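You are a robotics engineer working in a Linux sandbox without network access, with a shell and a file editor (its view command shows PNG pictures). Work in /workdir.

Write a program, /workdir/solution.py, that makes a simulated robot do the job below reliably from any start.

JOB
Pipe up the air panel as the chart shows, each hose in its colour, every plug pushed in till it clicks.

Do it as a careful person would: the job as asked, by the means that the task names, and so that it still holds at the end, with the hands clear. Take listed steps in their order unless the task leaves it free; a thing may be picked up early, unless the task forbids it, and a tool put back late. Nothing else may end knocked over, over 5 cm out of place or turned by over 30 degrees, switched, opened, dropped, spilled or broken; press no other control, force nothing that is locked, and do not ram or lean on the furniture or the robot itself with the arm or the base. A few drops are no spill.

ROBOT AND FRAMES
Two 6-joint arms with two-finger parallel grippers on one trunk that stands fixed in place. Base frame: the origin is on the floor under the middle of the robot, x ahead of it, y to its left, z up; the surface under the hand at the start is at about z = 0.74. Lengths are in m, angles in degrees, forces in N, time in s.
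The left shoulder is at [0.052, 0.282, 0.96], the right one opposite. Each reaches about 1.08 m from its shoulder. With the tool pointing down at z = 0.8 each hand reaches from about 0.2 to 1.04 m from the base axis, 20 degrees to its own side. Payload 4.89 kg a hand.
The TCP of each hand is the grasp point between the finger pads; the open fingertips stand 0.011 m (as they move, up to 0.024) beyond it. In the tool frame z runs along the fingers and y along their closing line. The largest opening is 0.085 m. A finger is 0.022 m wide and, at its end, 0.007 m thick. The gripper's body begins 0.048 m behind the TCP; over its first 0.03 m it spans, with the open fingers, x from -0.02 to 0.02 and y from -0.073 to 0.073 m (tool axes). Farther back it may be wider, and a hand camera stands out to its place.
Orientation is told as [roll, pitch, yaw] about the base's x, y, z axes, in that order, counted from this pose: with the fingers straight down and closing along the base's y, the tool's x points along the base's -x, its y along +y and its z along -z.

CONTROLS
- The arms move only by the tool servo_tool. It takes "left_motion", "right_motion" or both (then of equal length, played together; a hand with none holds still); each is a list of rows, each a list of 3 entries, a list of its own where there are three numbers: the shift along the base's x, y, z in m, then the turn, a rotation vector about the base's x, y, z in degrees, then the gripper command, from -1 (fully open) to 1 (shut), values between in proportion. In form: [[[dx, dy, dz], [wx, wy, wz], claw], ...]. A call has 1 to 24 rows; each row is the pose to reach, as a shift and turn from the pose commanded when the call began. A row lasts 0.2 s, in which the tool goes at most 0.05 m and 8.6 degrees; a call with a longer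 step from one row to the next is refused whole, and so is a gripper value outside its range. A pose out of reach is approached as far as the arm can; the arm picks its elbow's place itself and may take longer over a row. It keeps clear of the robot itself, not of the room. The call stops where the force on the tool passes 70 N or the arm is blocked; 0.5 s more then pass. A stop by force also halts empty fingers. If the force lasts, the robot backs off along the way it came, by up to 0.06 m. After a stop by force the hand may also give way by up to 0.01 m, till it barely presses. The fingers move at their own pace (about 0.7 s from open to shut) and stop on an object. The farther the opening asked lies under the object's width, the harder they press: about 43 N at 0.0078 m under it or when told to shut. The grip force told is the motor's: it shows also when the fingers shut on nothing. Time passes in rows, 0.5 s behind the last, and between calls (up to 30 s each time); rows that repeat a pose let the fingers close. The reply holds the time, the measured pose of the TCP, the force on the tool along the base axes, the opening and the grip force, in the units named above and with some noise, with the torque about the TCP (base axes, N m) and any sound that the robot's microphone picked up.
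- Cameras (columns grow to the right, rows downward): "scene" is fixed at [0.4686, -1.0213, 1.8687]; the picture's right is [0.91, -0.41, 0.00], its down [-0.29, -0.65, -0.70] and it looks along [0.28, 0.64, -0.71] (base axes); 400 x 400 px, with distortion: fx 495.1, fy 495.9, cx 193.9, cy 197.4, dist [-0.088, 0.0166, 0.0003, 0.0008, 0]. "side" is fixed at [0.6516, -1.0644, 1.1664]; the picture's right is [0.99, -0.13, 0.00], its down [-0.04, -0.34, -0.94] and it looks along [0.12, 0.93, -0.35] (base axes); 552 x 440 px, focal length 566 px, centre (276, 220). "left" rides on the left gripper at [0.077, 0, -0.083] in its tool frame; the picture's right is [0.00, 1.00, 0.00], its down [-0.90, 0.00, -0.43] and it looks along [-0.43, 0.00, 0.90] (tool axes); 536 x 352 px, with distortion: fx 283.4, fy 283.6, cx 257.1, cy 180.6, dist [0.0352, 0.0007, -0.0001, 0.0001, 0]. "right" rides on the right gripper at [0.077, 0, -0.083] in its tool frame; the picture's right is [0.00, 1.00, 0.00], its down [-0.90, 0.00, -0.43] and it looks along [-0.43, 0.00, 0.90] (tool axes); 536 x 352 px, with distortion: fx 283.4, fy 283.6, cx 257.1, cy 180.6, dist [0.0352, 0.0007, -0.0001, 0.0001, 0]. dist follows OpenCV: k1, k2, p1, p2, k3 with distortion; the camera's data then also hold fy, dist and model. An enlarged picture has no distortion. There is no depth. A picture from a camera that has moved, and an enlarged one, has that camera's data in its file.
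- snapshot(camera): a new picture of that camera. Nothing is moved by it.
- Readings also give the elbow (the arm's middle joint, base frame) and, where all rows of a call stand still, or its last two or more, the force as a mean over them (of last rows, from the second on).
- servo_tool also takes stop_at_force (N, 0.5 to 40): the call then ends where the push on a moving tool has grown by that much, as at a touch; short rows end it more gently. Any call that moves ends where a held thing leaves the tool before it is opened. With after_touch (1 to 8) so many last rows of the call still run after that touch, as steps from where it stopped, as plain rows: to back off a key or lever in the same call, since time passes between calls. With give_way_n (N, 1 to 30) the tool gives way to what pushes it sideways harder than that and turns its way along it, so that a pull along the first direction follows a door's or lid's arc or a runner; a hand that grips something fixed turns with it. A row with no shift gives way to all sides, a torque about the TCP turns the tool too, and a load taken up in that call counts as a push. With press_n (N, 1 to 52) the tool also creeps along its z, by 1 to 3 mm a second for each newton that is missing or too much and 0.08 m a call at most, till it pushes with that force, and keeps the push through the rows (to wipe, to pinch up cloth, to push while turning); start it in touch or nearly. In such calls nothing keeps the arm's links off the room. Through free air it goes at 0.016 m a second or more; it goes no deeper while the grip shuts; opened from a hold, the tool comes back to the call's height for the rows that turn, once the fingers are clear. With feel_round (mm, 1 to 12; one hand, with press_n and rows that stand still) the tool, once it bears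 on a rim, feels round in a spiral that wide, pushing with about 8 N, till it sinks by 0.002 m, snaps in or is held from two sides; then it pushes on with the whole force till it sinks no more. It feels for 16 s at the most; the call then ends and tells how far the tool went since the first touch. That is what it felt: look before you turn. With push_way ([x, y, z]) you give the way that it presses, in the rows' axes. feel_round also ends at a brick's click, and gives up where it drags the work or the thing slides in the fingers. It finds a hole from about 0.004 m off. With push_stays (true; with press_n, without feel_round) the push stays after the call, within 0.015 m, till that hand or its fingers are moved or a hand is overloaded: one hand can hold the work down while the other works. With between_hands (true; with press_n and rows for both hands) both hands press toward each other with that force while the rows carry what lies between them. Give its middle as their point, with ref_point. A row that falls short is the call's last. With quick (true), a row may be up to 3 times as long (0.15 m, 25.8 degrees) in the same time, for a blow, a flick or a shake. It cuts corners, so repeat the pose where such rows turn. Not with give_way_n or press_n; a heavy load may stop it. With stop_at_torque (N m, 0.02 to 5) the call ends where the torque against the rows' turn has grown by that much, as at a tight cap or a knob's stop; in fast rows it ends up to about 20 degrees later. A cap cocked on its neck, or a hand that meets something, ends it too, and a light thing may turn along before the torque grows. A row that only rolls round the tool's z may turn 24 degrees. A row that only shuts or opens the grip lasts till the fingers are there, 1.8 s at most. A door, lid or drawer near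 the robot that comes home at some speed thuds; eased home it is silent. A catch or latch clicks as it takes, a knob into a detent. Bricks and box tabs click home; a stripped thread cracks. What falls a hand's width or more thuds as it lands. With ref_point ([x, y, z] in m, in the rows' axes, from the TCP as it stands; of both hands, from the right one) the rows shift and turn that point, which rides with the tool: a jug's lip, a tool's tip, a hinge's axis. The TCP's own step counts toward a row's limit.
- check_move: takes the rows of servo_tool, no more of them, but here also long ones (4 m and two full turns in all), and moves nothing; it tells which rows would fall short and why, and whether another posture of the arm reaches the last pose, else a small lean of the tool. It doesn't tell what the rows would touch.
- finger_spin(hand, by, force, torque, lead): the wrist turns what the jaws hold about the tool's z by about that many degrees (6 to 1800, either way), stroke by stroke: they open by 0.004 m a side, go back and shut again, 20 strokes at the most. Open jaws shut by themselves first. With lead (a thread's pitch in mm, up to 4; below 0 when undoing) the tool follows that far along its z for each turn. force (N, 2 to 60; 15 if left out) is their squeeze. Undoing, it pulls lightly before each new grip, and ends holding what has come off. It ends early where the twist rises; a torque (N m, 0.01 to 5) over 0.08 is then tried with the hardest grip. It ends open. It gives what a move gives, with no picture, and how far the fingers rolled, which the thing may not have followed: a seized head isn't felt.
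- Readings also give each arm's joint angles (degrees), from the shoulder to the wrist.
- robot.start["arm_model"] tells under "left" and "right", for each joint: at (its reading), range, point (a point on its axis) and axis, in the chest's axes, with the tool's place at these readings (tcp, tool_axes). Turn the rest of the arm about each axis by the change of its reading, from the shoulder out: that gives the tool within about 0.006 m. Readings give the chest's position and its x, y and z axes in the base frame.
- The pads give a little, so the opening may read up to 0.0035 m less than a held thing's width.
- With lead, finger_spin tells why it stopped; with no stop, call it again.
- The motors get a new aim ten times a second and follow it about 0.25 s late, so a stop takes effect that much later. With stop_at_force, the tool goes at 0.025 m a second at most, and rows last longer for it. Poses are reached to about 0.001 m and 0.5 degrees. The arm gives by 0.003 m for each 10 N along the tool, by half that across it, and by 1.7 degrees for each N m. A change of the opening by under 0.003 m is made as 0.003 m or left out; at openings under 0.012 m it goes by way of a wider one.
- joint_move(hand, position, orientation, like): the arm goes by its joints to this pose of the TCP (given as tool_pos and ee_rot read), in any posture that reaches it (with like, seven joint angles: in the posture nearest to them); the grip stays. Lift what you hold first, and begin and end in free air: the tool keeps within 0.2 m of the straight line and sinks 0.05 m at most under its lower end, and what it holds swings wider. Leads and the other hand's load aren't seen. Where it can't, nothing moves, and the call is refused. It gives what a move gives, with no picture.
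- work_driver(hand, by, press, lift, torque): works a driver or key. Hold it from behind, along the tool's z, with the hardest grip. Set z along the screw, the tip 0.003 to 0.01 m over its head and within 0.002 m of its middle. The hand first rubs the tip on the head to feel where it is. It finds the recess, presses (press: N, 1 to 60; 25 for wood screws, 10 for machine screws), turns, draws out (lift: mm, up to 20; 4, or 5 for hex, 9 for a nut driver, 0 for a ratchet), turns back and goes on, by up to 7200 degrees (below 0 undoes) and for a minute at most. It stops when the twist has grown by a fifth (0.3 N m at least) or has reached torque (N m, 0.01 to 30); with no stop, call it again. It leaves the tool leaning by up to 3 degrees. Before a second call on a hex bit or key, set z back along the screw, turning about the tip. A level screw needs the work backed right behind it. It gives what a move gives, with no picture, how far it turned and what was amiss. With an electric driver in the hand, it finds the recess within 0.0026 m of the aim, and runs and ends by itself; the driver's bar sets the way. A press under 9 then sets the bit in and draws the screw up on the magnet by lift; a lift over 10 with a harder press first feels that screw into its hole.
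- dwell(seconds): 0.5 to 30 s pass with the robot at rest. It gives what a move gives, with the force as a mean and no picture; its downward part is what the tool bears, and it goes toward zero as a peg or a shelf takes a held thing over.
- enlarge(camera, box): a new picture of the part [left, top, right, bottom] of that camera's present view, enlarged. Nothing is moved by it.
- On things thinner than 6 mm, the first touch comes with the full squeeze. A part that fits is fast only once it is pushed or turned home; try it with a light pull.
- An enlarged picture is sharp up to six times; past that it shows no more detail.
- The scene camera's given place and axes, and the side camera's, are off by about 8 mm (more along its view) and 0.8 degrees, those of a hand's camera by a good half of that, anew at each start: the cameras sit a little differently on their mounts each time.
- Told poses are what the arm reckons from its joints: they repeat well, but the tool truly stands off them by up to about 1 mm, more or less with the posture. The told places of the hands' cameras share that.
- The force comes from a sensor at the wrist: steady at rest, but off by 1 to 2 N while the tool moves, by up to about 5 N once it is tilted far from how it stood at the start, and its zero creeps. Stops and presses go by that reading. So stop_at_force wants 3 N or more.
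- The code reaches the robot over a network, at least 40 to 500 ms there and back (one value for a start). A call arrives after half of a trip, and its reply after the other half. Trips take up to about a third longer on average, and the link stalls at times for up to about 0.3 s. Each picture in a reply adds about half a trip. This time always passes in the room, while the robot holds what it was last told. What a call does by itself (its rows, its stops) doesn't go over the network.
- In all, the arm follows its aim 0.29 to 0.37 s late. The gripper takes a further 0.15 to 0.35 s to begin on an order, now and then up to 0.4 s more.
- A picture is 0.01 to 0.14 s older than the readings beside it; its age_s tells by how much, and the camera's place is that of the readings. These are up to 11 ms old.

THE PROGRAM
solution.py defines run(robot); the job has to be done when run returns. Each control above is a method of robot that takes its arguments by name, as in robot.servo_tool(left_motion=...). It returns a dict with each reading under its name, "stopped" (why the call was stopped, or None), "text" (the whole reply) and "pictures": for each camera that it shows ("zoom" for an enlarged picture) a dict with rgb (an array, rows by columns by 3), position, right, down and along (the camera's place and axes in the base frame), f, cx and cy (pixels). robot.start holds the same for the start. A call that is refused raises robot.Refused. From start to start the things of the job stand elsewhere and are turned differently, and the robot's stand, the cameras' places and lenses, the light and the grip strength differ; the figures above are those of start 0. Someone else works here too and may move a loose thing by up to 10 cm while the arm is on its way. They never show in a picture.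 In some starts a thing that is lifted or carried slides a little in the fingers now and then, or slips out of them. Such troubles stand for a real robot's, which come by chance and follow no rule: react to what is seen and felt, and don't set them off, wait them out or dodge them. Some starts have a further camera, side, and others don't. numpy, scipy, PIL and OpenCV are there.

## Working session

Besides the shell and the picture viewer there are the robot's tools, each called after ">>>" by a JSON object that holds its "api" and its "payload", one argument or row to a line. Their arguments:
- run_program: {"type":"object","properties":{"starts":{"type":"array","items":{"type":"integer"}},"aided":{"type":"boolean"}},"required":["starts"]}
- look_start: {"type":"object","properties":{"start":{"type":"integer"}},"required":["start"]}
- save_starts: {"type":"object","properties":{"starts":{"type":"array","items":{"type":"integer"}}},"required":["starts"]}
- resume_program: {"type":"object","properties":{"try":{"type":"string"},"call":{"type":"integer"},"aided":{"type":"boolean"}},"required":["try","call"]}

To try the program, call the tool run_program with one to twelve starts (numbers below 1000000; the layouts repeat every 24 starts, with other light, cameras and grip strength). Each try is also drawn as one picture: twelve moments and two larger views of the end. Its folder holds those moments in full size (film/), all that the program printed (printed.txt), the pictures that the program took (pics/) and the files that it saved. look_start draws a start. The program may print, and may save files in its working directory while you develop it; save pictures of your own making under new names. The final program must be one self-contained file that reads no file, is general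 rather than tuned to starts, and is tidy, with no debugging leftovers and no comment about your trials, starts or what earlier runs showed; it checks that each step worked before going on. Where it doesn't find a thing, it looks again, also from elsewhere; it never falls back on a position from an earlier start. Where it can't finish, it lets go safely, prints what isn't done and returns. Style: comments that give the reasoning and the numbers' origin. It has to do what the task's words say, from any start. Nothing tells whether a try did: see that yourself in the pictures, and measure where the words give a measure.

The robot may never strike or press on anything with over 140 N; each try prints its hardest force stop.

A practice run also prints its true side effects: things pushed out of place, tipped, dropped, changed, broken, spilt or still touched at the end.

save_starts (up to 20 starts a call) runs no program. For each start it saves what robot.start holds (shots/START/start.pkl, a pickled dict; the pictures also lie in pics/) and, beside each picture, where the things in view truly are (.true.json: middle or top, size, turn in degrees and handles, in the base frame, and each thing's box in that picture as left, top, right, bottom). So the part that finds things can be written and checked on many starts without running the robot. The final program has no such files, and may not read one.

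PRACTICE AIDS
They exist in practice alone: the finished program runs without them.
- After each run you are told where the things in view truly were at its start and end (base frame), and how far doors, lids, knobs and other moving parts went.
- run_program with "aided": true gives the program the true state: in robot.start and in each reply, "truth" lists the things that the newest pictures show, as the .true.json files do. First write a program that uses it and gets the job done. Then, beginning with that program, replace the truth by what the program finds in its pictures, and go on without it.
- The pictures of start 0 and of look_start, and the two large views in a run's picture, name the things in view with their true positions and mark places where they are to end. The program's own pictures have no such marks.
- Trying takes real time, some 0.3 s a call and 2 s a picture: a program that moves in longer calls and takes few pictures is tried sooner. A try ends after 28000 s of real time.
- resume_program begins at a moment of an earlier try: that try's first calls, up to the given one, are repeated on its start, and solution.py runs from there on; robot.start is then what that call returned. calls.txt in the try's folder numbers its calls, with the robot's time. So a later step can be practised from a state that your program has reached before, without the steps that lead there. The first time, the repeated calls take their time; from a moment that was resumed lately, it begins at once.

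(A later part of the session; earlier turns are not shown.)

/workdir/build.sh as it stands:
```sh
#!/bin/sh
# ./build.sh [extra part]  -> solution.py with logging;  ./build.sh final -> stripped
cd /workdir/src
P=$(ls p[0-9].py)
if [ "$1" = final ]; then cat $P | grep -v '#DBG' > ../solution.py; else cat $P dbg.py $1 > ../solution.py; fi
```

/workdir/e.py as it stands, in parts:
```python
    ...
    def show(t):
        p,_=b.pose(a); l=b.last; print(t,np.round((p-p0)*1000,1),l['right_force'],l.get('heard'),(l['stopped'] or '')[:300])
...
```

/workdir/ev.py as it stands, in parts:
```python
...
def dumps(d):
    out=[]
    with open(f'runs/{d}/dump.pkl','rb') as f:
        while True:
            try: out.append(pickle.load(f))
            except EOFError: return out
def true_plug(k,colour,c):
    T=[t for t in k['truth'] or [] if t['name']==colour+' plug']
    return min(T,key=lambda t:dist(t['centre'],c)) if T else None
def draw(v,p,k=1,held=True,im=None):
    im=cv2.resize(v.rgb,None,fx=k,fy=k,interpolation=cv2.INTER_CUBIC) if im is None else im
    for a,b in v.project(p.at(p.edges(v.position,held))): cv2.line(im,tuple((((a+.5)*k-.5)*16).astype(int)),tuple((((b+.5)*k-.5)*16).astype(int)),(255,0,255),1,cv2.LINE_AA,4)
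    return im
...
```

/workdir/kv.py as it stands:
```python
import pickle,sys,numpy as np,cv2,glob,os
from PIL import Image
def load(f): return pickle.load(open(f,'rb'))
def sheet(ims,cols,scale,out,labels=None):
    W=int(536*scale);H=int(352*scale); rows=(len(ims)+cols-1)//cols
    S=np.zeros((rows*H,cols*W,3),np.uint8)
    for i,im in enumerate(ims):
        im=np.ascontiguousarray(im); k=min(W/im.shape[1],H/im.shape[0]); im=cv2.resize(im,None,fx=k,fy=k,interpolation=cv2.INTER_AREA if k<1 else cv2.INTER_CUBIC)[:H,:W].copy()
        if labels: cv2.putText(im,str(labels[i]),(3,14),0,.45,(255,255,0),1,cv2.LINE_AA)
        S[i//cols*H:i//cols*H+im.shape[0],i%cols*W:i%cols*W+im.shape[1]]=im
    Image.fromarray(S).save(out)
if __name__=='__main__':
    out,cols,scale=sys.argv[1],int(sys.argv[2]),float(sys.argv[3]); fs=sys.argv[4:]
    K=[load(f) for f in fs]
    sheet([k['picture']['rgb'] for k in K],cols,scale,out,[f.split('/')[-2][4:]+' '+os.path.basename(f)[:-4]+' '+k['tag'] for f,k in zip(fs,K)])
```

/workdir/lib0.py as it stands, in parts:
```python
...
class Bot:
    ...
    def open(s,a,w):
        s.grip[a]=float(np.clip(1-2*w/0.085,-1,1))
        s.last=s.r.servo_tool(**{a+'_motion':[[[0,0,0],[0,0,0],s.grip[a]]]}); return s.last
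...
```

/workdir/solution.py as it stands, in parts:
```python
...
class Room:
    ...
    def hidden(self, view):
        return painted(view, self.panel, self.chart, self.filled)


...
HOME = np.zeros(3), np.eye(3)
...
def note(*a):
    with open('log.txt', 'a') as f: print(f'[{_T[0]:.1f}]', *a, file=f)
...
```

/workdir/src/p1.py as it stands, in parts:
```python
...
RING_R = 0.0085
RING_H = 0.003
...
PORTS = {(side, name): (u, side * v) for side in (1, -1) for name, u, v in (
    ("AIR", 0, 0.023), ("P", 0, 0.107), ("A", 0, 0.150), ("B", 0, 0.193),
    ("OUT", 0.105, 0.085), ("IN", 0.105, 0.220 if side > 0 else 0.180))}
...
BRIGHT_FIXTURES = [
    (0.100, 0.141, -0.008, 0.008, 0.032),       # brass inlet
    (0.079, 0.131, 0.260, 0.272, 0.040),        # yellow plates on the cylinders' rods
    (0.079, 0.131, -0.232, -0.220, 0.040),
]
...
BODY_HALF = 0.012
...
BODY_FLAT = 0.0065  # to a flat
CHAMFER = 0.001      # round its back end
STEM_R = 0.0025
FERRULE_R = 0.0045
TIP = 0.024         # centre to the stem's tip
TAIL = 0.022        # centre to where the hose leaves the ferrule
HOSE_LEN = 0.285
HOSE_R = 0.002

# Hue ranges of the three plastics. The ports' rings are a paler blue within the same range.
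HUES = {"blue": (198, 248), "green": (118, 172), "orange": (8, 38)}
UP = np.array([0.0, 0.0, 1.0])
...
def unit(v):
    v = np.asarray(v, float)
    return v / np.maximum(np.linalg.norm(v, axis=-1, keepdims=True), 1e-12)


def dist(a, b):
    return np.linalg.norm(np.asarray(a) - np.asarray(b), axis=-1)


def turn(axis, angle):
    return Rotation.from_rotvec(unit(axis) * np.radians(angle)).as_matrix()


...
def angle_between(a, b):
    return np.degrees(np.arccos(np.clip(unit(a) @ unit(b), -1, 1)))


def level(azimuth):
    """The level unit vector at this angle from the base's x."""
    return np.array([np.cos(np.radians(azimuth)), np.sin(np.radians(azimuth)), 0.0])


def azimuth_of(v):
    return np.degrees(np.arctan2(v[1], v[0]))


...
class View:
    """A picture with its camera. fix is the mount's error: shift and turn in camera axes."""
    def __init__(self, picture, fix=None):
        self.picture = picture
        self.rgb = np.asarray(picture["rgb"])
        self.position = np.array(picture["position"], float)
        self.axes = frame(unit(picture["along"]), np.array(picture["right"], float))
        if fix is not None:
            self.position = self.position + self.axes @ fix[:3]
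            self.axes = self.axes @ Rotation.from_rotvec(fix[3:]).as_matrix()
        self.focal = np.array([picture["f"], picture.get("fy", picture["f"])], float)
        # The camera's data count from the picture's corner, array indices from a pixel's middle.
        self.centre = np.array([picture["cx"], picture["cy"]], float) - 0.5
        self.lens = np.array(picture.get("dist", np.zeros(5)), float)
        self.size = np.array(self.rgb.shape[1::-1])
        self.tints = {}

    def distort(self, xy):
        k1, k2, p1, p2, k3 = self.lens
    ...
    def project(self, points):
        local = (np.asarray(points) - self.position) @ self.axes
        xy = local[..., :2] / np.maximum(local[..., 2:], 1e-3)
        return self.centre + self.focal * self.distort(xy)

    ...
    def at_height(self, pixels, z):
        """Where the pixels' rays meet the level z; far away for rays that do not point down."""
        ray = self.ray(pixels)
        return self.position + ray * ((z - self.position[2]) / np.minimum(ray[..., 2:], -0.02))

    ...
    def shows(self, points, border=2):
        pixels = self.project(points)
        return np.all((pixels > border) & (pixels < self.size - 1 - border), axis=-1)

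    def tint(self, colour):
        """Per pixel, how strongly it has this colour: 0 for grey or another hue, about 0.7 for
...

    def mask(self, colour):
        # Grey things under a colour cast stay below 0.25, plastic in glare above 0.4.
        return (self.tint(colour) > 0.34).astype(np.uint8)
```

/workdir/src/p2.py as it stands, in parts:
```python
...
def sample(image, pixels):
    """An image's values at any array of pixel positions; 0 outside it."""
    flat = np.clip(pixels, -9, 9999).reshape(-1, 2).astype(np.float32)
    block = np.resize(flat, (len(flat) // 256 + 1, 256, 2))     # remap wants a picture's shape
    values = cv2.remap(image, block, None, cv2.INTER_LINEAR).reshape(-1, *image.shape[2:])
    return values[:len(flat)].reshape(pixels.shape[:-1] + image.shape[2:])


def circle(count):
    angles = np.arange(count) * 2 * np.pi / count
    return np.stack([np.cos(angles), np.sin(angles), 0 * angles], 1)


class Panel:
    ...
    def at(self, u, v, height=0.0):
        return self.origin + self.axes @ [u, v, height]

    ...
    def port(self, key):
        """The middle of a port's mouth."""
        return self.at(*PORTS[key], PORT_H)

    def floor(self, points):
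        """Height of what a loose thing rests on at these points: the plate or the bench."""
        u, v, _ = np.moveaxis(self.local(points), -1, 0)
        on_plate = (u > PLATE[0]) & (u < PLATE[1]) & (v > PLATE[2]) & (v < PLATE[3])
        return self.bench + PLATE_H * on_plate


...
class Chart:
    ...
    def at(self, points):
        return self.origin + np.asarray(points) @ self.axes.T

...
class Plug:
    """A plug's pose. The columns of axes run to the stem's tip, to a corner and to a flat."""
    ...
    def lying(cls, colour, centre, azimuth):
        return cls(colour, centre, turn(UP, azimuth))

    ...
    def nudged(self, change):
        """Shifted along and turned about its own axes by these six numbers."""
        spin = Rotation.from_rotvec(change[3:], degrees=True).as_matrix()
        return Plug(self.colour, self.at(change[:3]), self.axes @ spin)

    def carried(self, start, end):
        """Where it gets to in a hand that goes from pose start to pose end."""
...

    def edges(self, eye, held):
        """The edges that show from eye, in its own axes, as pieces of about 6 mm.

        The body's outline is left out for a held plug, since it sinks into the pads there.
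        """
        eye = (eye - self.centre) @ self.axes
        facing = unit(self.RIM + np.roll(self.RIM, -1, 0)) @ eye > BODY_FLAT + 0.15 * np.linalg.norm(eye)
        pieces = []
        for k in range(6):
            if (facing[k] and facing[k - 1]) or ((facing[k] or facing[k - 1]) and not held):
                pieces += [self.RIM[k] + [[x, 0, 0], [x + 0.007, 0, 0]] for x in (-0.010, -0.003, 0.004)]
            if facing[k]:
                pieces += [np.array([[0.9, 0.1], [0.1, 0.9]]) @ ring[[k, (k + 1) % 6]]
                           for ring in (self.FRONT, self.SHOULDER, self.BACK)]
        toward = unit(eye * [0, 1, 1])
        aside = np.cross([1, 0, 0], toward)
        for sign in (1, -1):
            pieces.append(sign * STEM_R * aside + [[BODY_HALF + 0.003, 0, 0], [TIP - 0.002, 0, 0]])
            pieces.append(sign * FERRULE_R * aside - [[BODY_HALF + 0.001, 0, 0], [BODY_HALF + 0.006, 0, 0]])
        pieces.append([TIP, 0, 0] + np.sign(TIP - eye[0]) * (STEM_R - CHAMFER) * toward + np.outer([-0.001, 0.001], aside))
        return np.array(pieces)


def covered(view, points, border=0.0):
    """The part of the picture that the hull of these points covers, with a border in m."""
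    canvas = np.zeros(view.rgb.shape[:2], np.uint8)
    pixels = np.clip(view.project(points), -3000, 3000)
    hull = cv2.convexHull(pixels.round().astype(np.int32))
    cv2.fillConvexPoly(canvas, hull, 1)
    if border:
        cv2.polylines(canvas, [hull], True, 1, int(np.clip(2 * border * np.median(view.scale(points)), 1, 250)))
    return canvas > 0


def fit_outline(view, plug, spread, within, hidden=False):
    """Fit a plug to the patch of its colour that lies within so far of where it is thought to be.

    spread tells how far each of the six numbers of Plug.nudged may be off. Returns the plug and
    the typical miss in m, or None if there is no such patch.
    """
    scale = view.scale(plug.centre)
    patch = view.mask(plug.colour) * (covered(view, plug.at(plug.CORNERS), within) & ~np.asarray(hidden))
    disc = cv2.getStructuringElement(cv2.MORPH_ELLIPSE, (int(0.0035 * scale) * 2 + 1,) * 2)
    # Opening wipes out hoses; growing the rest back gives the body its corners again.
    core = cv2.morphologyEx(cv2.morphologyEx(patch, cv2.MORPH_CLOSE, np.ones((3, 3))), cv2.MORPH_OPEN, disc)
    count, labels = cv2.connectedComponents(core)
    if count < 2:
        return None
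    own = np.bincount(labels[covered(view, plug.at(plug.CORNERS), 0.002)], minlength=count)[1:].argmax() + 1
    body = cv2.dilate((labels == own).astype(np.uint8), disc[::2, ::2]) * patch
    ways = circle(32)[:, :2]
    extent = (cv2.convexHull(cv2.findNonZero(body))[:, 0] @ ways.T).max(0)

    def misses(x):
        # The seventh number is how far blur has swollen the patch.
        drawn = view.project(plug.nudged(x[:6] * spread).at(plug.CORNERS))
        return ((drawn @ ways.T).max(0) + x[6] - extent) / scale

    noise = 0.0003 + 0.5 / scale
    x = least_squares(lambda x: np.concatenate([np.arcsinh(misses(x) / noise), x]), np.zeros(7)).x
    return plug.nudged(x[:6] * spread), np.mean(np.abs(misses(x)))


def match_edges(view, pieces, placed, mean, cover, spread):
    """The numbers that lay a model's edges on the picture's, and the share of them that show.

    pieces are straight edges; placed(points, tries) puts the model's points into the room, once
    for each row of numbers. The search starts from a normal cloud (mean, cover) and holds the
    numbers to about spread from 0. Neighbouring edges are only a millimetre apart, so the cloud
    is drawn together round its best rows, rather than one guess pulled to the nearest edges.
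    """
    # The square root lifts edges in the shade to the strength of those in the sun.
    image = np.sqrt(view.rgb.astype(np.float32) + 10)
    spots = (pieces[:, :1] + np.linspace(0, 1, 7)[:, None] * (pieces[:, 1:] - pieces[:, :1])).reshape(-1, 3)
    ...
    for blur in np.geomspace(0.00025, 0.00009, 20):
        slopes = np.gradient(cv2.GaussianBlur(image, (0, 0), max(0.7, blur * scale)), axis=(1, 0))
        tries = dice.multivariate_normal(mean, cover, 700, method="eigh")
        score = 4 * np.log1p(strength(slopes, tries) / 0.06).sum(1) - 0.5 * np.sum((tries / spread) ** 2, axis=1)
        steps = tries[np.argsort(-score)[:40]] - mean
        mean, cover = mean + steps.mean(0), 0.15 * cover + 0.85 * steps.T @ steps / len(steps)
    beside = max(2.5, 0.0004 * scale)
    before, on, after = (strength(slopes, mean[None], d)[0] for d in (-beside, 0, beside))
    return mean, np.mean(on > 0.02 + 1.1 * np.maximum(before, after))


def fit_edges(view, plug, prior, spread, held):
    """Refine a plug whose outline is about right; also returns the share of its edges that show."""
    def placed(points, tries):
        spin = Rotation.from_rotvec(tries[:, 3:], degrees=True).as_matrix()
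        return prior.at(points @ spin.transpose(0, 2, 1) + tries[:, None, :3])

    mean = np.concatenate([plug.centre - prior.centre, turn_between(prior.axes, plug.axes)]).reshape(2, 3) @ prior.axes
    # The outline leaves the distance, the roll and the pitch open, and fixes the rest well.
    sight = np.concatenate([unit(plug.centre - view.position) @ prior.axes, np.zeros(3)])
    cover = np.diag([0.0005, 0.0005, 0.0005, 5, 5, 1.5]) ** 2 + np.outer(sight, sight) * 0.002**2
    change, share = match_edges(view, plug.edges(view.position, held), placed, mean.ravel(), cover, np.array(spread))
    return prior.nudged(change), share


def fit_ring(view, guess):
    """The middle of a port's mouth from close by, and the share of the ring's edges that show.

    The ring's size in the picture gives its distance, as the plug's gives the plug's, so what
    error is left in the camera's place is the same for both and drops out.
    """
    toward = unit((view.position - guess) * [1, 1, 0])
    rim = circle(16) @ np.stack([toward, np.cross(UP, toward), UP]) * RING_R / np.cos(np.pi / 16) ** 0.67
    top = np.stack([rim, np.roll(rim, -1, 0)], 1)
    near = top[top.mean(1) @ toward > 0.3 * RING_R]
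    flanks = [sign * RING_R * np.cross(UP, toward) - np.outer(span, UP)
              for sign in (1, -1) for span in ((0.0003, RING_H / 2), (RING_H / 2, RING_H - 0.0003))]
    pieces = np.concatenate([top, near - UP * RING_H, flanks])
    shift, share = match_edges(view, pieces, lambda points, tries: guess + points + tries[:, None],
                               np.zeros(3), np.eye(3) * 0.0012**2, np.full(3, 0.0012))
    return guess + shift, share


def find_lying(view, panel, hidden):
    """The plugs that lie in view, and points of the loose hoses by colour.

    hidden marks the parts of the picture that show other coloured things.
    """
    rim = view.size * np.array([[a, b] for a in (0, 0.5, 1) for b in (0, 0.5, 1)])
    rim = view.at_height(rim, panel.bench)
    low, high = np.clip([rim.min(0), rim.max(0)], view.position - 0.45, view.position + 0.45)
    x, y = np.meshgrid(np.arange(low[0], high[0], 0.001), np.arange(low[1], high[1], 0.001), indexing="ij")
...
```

View /workdir/tmp/m.png

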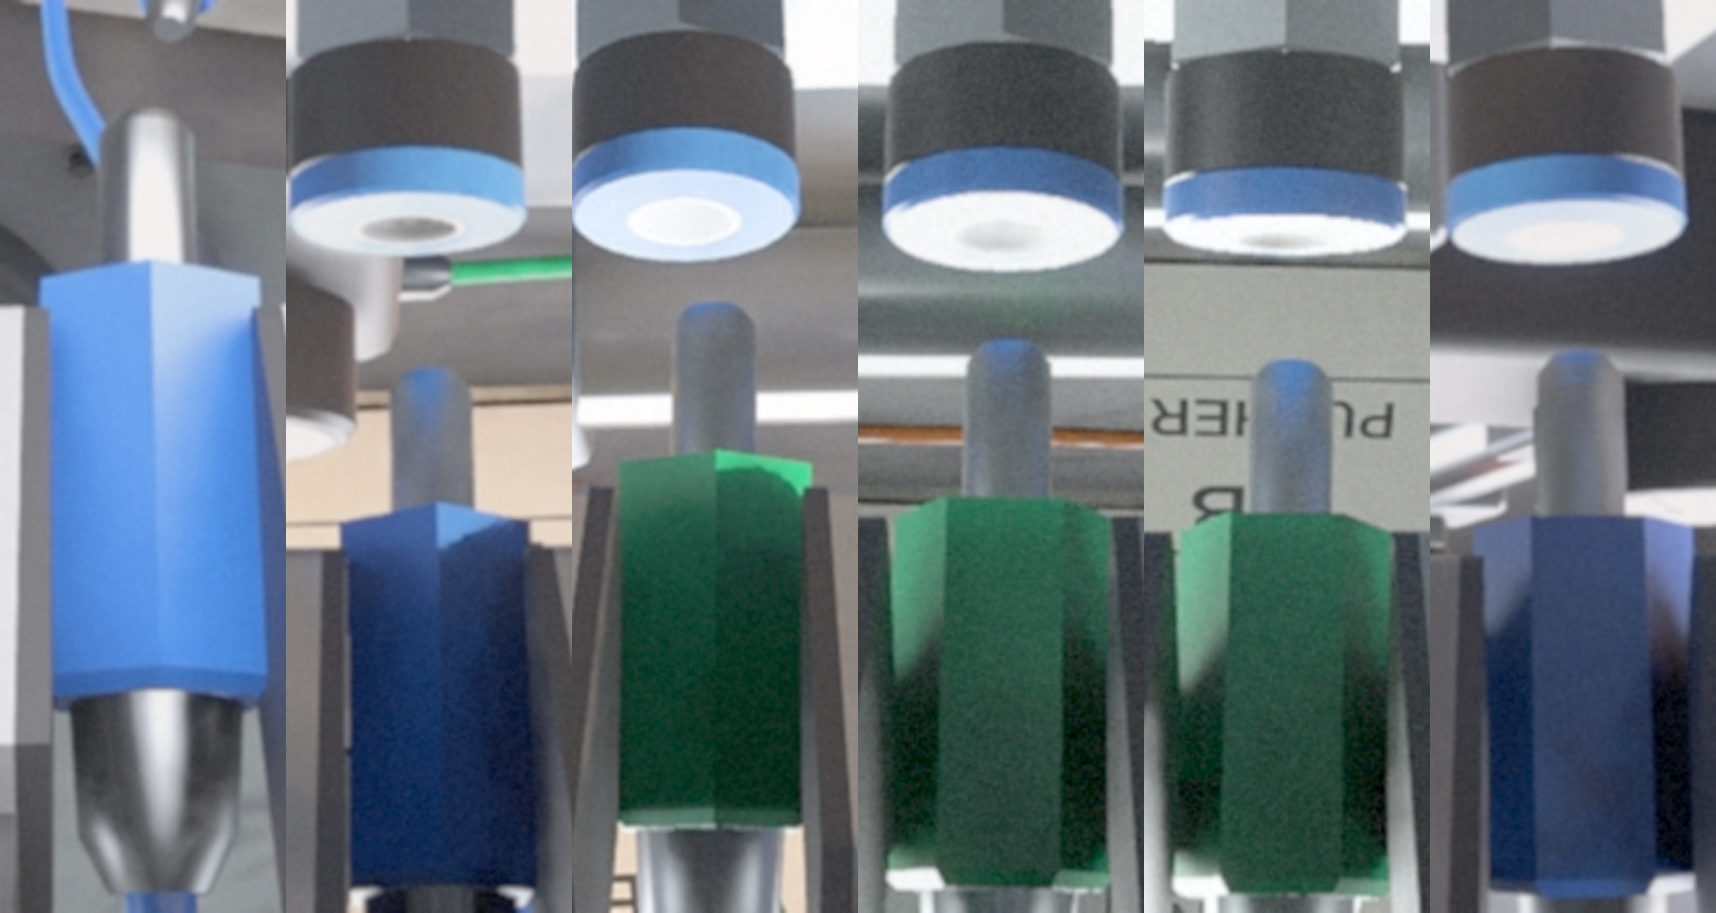

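```bash
cd /workdir; cat > t12.py <<'E'
from ev import *
ims=[]
for d,n in [('011_start0',25),('011_start0',82),('011_start0',100),('011_start0',107),('011_start2',25),('011_start2',30),('011_start2',36),('011_start2',157)]:
    e=[e for e in dumps(d) if e['kind']=='measure' and e['n']==n][0]
    k=load(f"runs/{d}/k{n:03d}.pkl"); p=Plug(*e['plug']); v=View(k['picture'],k['fix'])
    eye=(v.position-p.centre)@p.axes; print(eye*1000)
    tw=unit(eye*[0,1,1]); a=np.cross([1,0,0],tw)
    S=20; X,Y=np.meshgrid(np.arange(-28,27,1/S),np.arange(-10,10,1/S))
    P=p.at((X[...,None]*[1,0,0]+Y[...,None]*a)/1000)
    g=(255*(v.rgb/255.)**.6).astype(np.uint8); im=sample(g,v.project(P)).copy()
    for x in range(-28,27,2):
        for y in range(-10,10,2): cv2.circle(im,((x+28)*S,(y+10)*S),2 if x in(-22,24,12,-12,0) else 1,(255,0,0),-1)
    ims.append(im[60:340])
Image.fromarray(np.hstack([np.vstack(ims[:4]),np.vstack(ims[4:])])).resize((1800,916)).save('tmp/m.png')
E
python3 t12.py
```

```text
[-27.1871  -5.0261 130.8417]
[ -4.0148  10.208  132.1858]
[-16.9377   8.8415 132.1781]
[-18.7577  11.8384 131.7188]
[-10.7917  -5.1605 135.9786]
[-13.8864  -3.1742 138.7225]
[-27.5987   0.7506 133.7279]
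[-17.498    0.0032 123.7405]
```

View /workdir/tmp/m.png

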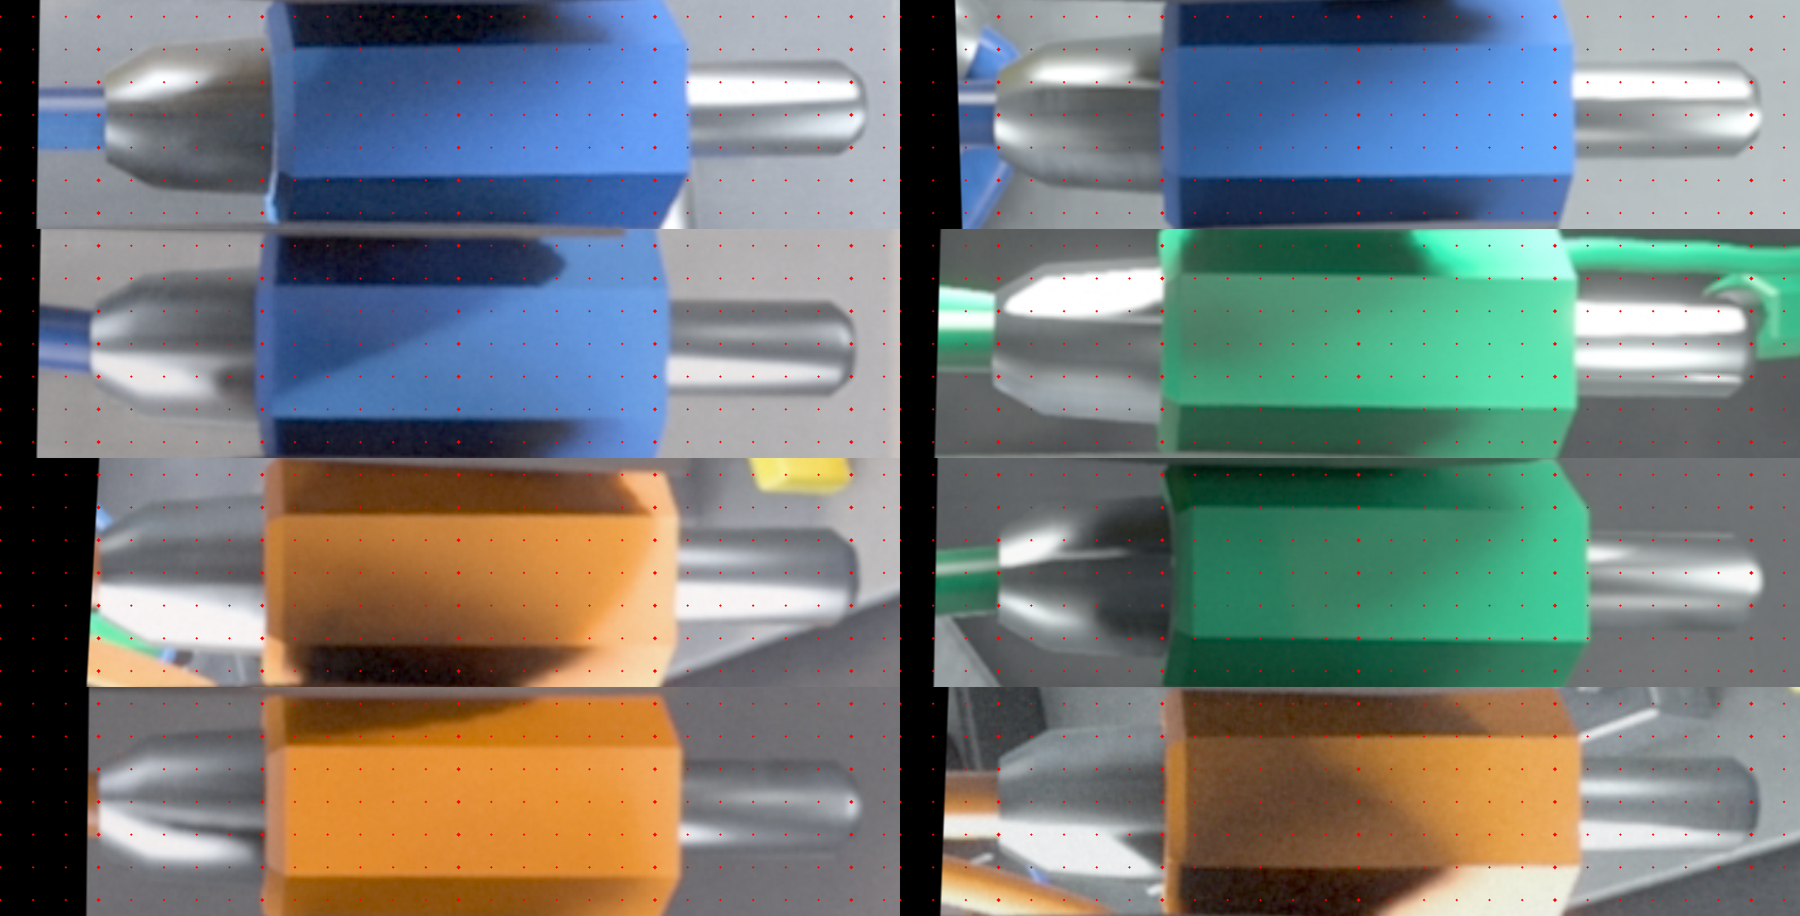

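```bash
cd /workdir; python3 - <<'E'
s=open('src/p1.py').read()
s=s.replace('''STEM_R = 0.0025
FERRULE_R = 0.0045
TIP = 0.024         # centre to the stem's tip
TAIL = 0.022        # centre to where the hose leaves the ferrule
''','''TIP = 0.024         # centre to the stem's tip
TAIL = 0.022        # centre to where the hose leaves the ferrule
# The turned parts, as radius against place along the axis.
STEM = [(0.0140, 0.00285), (0.0185, 0.00285), (0.0229, 0.00285), (TIP, 0.0018)]
FERRULE = [(-0.0130, 0.0047), (-0.0188, 0.0042), (-TAIL, 0.0027)]
''')
s=s.replace('''        self.tints = {}
''','''        self.tints = {}
        self.hidden = {colour: False for colour in HUES}
''')
s=s.replace('''    def mask(self, colour):
        # Grey things under a colour cast stay below 0.25, plastic in glare above 0.4.
        return (self.tint(colour) > 0.34).astype(np.uint8)''','''    def loose(self, colour):
        """The tint, less the parts that are marked as showing something else of that colour."""
        return self.tint(colour) * ~np.asarray(self.hidden[colour])

    def mask(self, colour):
        # Grey things under a colour cast stay below 0.25, plastic in glare above 0.4.
        return (self.loose(colour) > 0.34).astype(np.uint8)''')
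open('src/p1.py','w').write(s)

s=open('src/p2.py').read()
a=s.index("        for sign in (1, -1):\n            pieces.append(sign * STEM_R")
b=s.index("def covered(")
s=s[:a]+'''        for profile in (STEM, FERRULE):
            for sign in (1, -1):
                flank = [[x, 0, 0] + sign * r * aside for x, r in profile]
                pieces += list(zip(flank, flank[1:]))
            # The two ends lie on the axis, deeper than the body's faces, so they tell the pitch
            # best and count twice.
            x, r = profile[-1]
            nearer = 1 if x < 0 else np.sign(x - eye[0])
            pieces += [[x, 0, 0] + 0.9 * r * (nearer * toward + np.outer(span, aside))
                       for span in ((-0.6, 0), (0, 0.6))]
        return np.array(pieces)

    def pitch(self):
        """How far the stem points below level."""
        return np.degrees(np.arcsin(-self.axis[2]))

    def flipped(self):
        return self.nudged([0, 0, 0, 0, 0, 180])


'''+s[b:]
a=s.index("def fit_outline(")
b=s.index("def match_edges(")
s=s[:a]+'''def silhouette(view, plug, within):
    """The corners of the patch of a plug's colour that lies within so far of where it is
    thought to be, or None if there is no such patch."""
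    corners = plug.at(plug.CORNERS)
    patch = view.mask(plug.colour) * covered(view, corners, within)
    disc = cv2.getStructuringElement(cv2.MORPH_ELLIPSE, (int(0.0035 * view.scale(plug.centre)) * 2 + 1,) * 2)
    # Opening wipes out hoses; growing the rest back gives the body its corners again.
    core = cv2.morphologyEx(cv2.morphologyEx(patch, cv2.MORPH_CLOSE, np.ones((3, 3))), cv2.MORPH_OPEN, disc)
    count, labels = cv2.connectedComponents(core)
    if count < 2:
        return None
    inside = np.bincount(labels[covered(view, corners, 0.002)], minlength=count)[1:]
    # A hose that lies across the body cuts its patch in two.
    own = (inside == inside.max()) | (inside > 0.8 * np.bincount(labels.ravel())[1:])
    body = cv2.dilate(np.append(0, own).astype(np.uint8)[labels], disc[::2, ::2]) * patch
    return cv2.convexHull(cv2.findNonZero(body))[:, 0]


def fit_outline(views, plug, spread, within):
    """Fit a plug to its silhouettes in one or more views.

    spread tells how far each of the six numbers of Plug.nudged may be off. Returns the plug and
    the typical miss in m, which is infinite if a view has no such patch.
    """
    hulls = [silhouette(view, plug, within) for view in views]
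    if any(hull is None for hull in hulls):
        return plug, np.inf
    ways = circle(32)[:, :2].T
    extents = [(hull @ ways).max(0) for hull in hulls]
    scale = views[0].scale(plug.centre)

    def misses(x):
        # The seventh number is how far blur has swollen the patch.
        corners = plug.nudged(x[:6] * spread).at(plug.CORNERS)
        return np.ravel([(view.project(corners) @ ways).max(0) + x[6] - extent
                         for view, extent in zip(views, extents)]) / scale

    noise = 0.0003 + 0.5 / scale
    x = least_squares(lambda x: np.concatenate([np.arcsinh(misses(x) / noise), x]), np.zeros(7)).x
    return plug.nudged(x[:6] * spread), np.mean(np.abs(misses(x)))


def hose_behind(view, plug):
    """How much more hose shows behind the ferrule than beyond the stem: about 0.6 if the plug
    is the right way round. The hose leaves the ferrule straight and may bend away soon after."""
    def shown(sign):
        fans = [plug.at([[sign * d, k * (d - 0.016), 0] for k in np.linspace(-0.3, 0.3, 7)])
                for d in (0.025, 0.027, 0.029, 0.032, 0.036, 0.040)]
        return sample(view.loose(plug.colour), view.project(fans)).max(1).mean()

    return shown(-1) - shown(1)


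def pinpoint(views, guess, sight):
    """The whole pose of a loose plug from two close views, or None if it doesn't show.

    guess took it to lie flat on the bench, so it may be anywhere up the line of sight.
    """
    steps = np.arange(-0.024, 0.025, 0.002)
    aside = np.array([[x, y, 0] for x in steps for y in steps])
    rises = np.arange(-0.008, 0.08, 0.002)
    tries = guess.centre + aside[:, None] + np.outer(rises, sight / sight[2])
    # Under this blur a body's middle keeps 0.8 of its colour and a hose 0.3.
    fill = np.min([sample(cv2.GaussianBlur(view.mask(guess.colour).astype(np.float32), (0, 0),
                                           0.005 * view.scale(guess.centre)), view.project(tries))
                   for view in views], axis=0)
    best = (fill - 2 * np.linalg.norm(aside, axis=1)[:, None]).argmax()
    if fill.flat[best] < 0.5:
        return None
    flat = Plug.lying(guess.colour, tries.reshape(-1, 3)[best], azimuth_of(guess.axis))
    spread = np.array([0.01, 0.01, 0.01, 12, 25, 30])
    fits = [fit_outline(views, flat.nudged([0, 0, 0, 0, pitch, 0]), spread, 0.006) for pitch in (0, 30, -30, 60, -60)]
    plug, miss = fit_outline(views, min(fits, key=lambda fit: fit[1])[0], spread, 0.003)
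    behind = np.mean([hose_behind(view, plug) for view in views])
    note('pinpoint', plug.centre, round(azimuth_of(plug.axis)), round(plug.pitch(), 1), 'miss', round(miss * 1000, 2), 'behind', round(behind, 2), 'fill', round(fill.flat[best], 2))  #DBG
    if miss > 0.0011:
        return None
    return plug.flipped() if behind < -0.1 else plug


'''+s[b:]
s=s.replace('''    """The numbers that lay a model's edges on the picture's, and the share of them that show.
''','''    """The numbers that lay a model's edges on the picture's, the share of the edges that then
    show, and a score to compare searches by.
''')
s=s.replace('''    return mean, np.mean(on > 0.02 + 1.1 * np.maximum(before, after))''','''    return mean, np.mean(on > 0.02 + 1.1 * np.maximum(before, after)), score.max()''')
s=s.replace('''"""Refine a plug whose outline is about right; also returns the share of its edges that show."""''','''"""Refine a plug whose outline is about right; returns it with match_edges' share and score."""''')
s=s.replace('''    change, share = match_edges(view, plug.edges(view.position, held), placed, mean.ravel(), cover, np.array(spread))
    return prior.nudged(change), share
''','''    change, *quality = match_edges(view, plug.edges(view.position, held), placed, mean.ravel(), cover, spread)
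    return prior.nudged(change), *quality


def fit_held(view, prior):
    """The plug between the pads, near prior, and the share of its edges that show.

    It may have slid or swung in the pads' plane, so the search starts from several pitches.
    """
    spread = np.array([0.005, 0.002, 0.003, 8, 10, 1.5])
    closing = unit(view.axes[:, 0])
    fits = []
    for swings in ((0, 11, -11), (24, -24, 38, -38)):
        for swing in swings:
            first = Plug(prior.colour, prior.centre, turn(closing, swing) @ prior.axes)
            outline, miss = fit_outline([view], first, spread * [1, 1, 1, 0.1, 0.1, 0.5], 0.010)
            if miss == np.inf:
                return prior, 0.0
            fits.append(fit_edges(view, outline, prior, spread, True))
        plug, share, _ = max(fits, key=lambda fit: fit[2])
        if share > 0.65 and angle_between(plug.axis, prior.axis) < 14:
            break
    return plug, share
''')
s=s.replace('''    shift, share = match_edges(view, pieces, lambda points, tries: guess + points + tries[:, None],
                               np.zeros(3), np.eye(3) * 0.0012**2, np.full(3, 0.0012))''','''    shift, share, _ = match_edges(view, pieces, lambda points, tries: guess + points + tries[:, None],
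                                  np.zeros(3), np.eye(3) * 0.0012**2, np.full(3, 0.0012))''')
a=s.index("def find_lying(")
s=s[:a]+'''def find_lying(view, panel):
    """The plugs that lie in view, and points of the loose hoses by colour."""
    rim = view.size * np.array([[a, b] for a in (0, 0.5, 1) for b in (0, 0.5, 1)])
    rim = view.at_height(rim, panel.bench)
    low, high = np.clip([rim.min(0), rim.max(0)], view.position - 0.45, view.position + 0.45)
    x, y = np.meshgrid(np.arange(low[0], high[0], 0.001), np.arange(low[1], high[1], 0.001), indexing="ij")
    grid = np.stack([x, y, x], -1)
    grid[..., 2] = panel.floor(grid) + BODY_FLAT
    pixels = view.project(grid)
    # On this millimetre plan a body fills 22 by 12 cells, and its colour ends short of 38 by 22.
    cells = np.mgrid[-24:25, -24:25]
    templates = {}
    for azimuth in range(0, 180, 15):
        along, aside = (np.abs(np.tensordot(level(a)[:2], cells, 1)) for a in (azimuth, azimuth + 90))
        parts = [(along < 11) & (aside < 6), (along < 12) & (aside > 10.5) & (aside < 14),
                 (along > 17.5) & (along < 21) & (aside < 7)]
        templates[azimuth] = sum(w * part / part.sum() for w, part in zip((1, -0.6, -0.6), parts))
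    plugs, hoses = [], {}
    for colour in HUES:
        plan = sample(view.mask(colour).astype(np.float32), pixels)
        hoses[colour] = grid[::2, ::2][plan[::2, ::2] > 0.5] - UP * (BODY_FLAT - HOSE_R)
        scores = np.array([cv2.filter2D(plan, -1, t, borderType=cv2.BORDER_CONSTANT) for t in templates.values()])
        score = cv2.GaussianBlur(scores.max(0), (0, 0), 1.5)
        for i, j in np.argwhere((score > 0.5) & (score == cv2.dilate(score, np.ones((19, 19))))):
            plug = Plug.lying(colour, grid[i, j], list(templates)[scores[:, i, j].argmax()])
            plug, miss = fit_outline([view], plug, [0.004, 0.004, 0.001, 3, 2, 15], 0.004)
            if miss > 0.002 or not view.shows(plug.at(plug.CORNERS)).all():
                continue
            behind = hose_behind(view, plug)
            plug = plug.flipped() if behind < 0 else plug
            plug.doubtful = abs(behind) < 0.2 or miss > 0.0013
            if all(dist(plug.centre, other.centre) > 0.008 for other in plugs):
                plugs.append(plug)
    return plugs, hoses


def joined(view, colour, start, end):
    """Whether a hose runs from one point to the other. Gaps as long as a ferrule are bridged."""
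    reach = int(0.007 * view.scale(start)) * 2 + 1
    strokes = cv2.dilate((view.tint(colour) > 0.28).astype(np.uint8),
                         cv2.getStructuringElement(cv2.MORPH_ELLIPSE, (reach, reach)))
    labels = cv2.connectedComponents(strokes)[1]
    near = [set(labels[covered(view, point + 0.001 * circle(4), 0.006)]) - {0} for point in (start, end)]
    return bool(near[0] & near[1])


def hide_fixed(view, panel, chart, filled):
    """Mark where colour in the picture belongs to the chart, the panel or a seated plug."""
    def hide(colour, points):
        if view.shows(points, -30).any():
            view.hidden[colour] = view.hidden[colour] | covered(view, points, 0.002)

    if chart:
        view.hidden = dict.fromkeys(HUES, covered(view, chart.outline(), 0.003))
    for key in PORTS:
        rim = panel.port(key) + RING_R * circle(8)
        hide("blue", np.concatenate([rim, rim - RING_H * UP]))
        if key in filled:
            hide(filled[key], np.concatenate([rim, rim + 2 * BODY_HALF * UP]))
    for box in BRIGHT_FIXTURES:
        hide("orange", np.array([panel.at(*c) for c in itertools.product(box[:2], box[2:4], (0.012, box[4]))]))
    return view
'''
open('src/p2.py','w').write(s)
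E
./build.sh; cat > t13.py <<'E'
from ev import *
import solution,time
solution.note=lambda *a:None
def between(plug,width):
    axis=unit(plug.axis*[1,0,1]); c=np.array([0,1.,0])
    return Plug(plug.colour,plug.centre*[1,0,1],np.stack([axis,c,np.cross(axis,c)],1)@turn([1,0,0],30*(width<.0141)))
ims=[];lab=[];E=[]
for d in sys.argv[1:]:
    for e in dumps(d):
        if e['kind']=='measure':
            k=load(f"runs/{d}/k{e['n']:03d}.pkl"); p=Plug(*e['plug']); c=p.centre+.006*p.axis; t=true_plug(k,p.colour,c)
            if t is None or dist(t['centre'],c)>.008: continue
            v=View(k['picture'],k['fix']); pr=between(p.carried(k['pose'],HOME),k['width']).carried(HOME,k['pose'])
            t0=time.time(); p,share=fit_held(v,pr); c=p.centre+.006*p.axis
            er=(c-t['centre'])@pr.axes*1000; tl=angle_between(p.axis,-UP); tt=t['tilt']; tl=min(tl,180-tl)
            full=v.shows(p.at([[-.023,0,0],[.025,0,0]])).all()
            bad=abs(tl-tt)>2.6
            print(d[4:],e['n'],k['tag'][:4],round(share,2),er.round(1),round(tl),tt,k['width'],'' if full else 'cut','BAD' if bad else '',round(time.time()-t0,1))
            if full: E.append(tl-tt)
            if bad: ims.append(draw(v,p)); lab.append(f"{d[4:]} {e['n']}")
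print(np.mean(E),np.std(E))
sheet(ims[:12],4,.8,'tmp/m.png',lab)
E
python3 t13.py 011_start0 011_start2
```

```text
start0 9 held 0.86 [ 0.   1.  -0.2] 46 46 0.0149   4.2
start0 11 port 0.76 [-0.2  0.7 -1.8] 3 4 0.0149 cut  1.7
start0 25 held 0.69 [-0.4  1.3  0.4] 88 90 0.0151   1.6
start0 26 port 0.62 [-0.3  1.5 -1.4] 2 3 0.0151 cut  3.9
start0 30 held 0.76 [-0.6  1.4  0.1] 45 46 0.0149   2.0
start0 32 port 0.7 [ 0.6  0.4 -0.2] 5 5 0.0132 cut  1.6
start0 33 port 0.83 [ 1.   0.8 -0.1] 1 1 0.0132 cut  1.6
start0 37 held 0.72 [-1.3  1.   0.1] 71 72 0.0149   1.9
start0 43 held 0.62 [-1.1  0.6 -0.4] 76 77 0.0149   4.8
start0 44 port 0.66 [ 0.3  0.8 -1.1] 1 1 0.0149 cut  1.7
start0 65 held 0.87 [ 0.2 -0.1 -0.1] 39 39 0.0127 cut  1.7
start0 67 port 0.61 [-0.5  3.6  2.3] 12 12 0.0132 cut  3.7
start0 68 port 0.39 [-1.2  3.5  1.8] 9 25 0.0127 cut BAD 3.7
start0 72 held 0.79 [-0.2  1.3 -1.9] 44 45 0.0149   1.6
start0 74 port 0.78 [ 0.2  0.5 -1.2] 4 4 0.0132 cut  1.4
start0 82 held 0.93 [ 1.   0.  -0.9] 90 90 0.0149   2.2
start0 83 port 0.62 [ 0.4  0.6 -2.5] 2 1 0.0149 cut  4.8
start0 84 port 0.69 [ 0.6  0.7 -1.5] 4 5 0.0149 cut  2.2
start0 88 held 0.79 [ 0.9  0.  -1. ] 43 45 0.0149 cut  2.0
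start0 90 port 0.83 [ 0.3  1.3 -0.8] 8 7 0.0149 cut  2.1
start0 91 port 0.79 [ 0.4  1.3 -0.2] 2 1 0.0149 cut  2.0
start0 95 held 0.72 [-0.2 -0.2 -0.6] 71 72 0.0149 cut  1.9
start0 96 port 0.66 [ 0.3  0.3 -1.6] 4 1 0.0149 cut  1.8
start0 100 held 0.93 [ 0.9  0.2 -1.3] 44 45 0.0151 cut  1.9
start0 102 port 0.79 [ 0.   0.9 -0.9] 3 2 0.0151 cut  2.0
start0 103 port 0.79 [-0.2  1.  -0.5] 1 2 0.0151 cut  2.1
start0 107 held 0.72 [ 0.4  0.4 -0.6] 90 90 0.0149 cut  1.8
start0 108 port 0.83 [ 0.5  0.  -2.3] 1 2 0.0149 cut  2.0
start2 9 held 0.97 [ 0.7 -1.   1.1] 46 46 0.0148   1.7
start2 11 port 0.76 [0.8 0.1 0.4] 0 0 0.0148 cut  1.8
start2 25 held 0.83 [-0.3 -0.4  1.1] 86 88 0.0152   1.8
start2 26 port 0.72 [ 0.5 -0.   0.2] 2 1 0.0152 cut  1.9
start2 30 held 0.9 [ 0.4 -1.1  0.9] 45 45 0.0148   1.8
start2 32 port 0.72 [ 0.8 -0.1 -0.2] 1 1 0.0148 cut  1.9
start2 36 held 0.72 [-0.9 -0.3  0.5] 85 85 0.0148   1.7
start2 37 port 0.69 [ 1.3 -0.6 -0.3] 1 1 0.0148 cut  2.0
start2 144 held 0.69 [-1.4  1.1 -1.1] 43 45 0.0148   1.9
start2 146 port 0.79 [-1.7 -0.1  1.1] 4 4 0.0148 cut  2.2
start2 147 port 0.76 [-0.9  0.1  1.1] 1 1 0.0148 cut  2.0
start2 148 port 0.69 [-0.7  0.3  1.6] 10 12 0.0148 cut  1.7
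start2 152 held 0.76 [-1.2  2.3 -2.1] 70 71 0.0152 cut  2.0
start2 153 port 0.76 [-0.6  1.8  0.3] 2 1 0.0152 cut  2.1
start2 157 held 0.86 [-0.2  1.2 -0.8] 46 46 0.0152   1.9
start2 159 port 0.79 [-0.7  0.   1. ] 1 1 0.0152 cut  2.0
start2 163 held 0.72 [-1.2  2.4 -0.1] 89 89 0.0148   2.0
start2 164 port 0.79 [-1.   1.8  0.5] 3 2 0.0148 cut  2.0
-0.7506680882677276 0.7382266049195434
```

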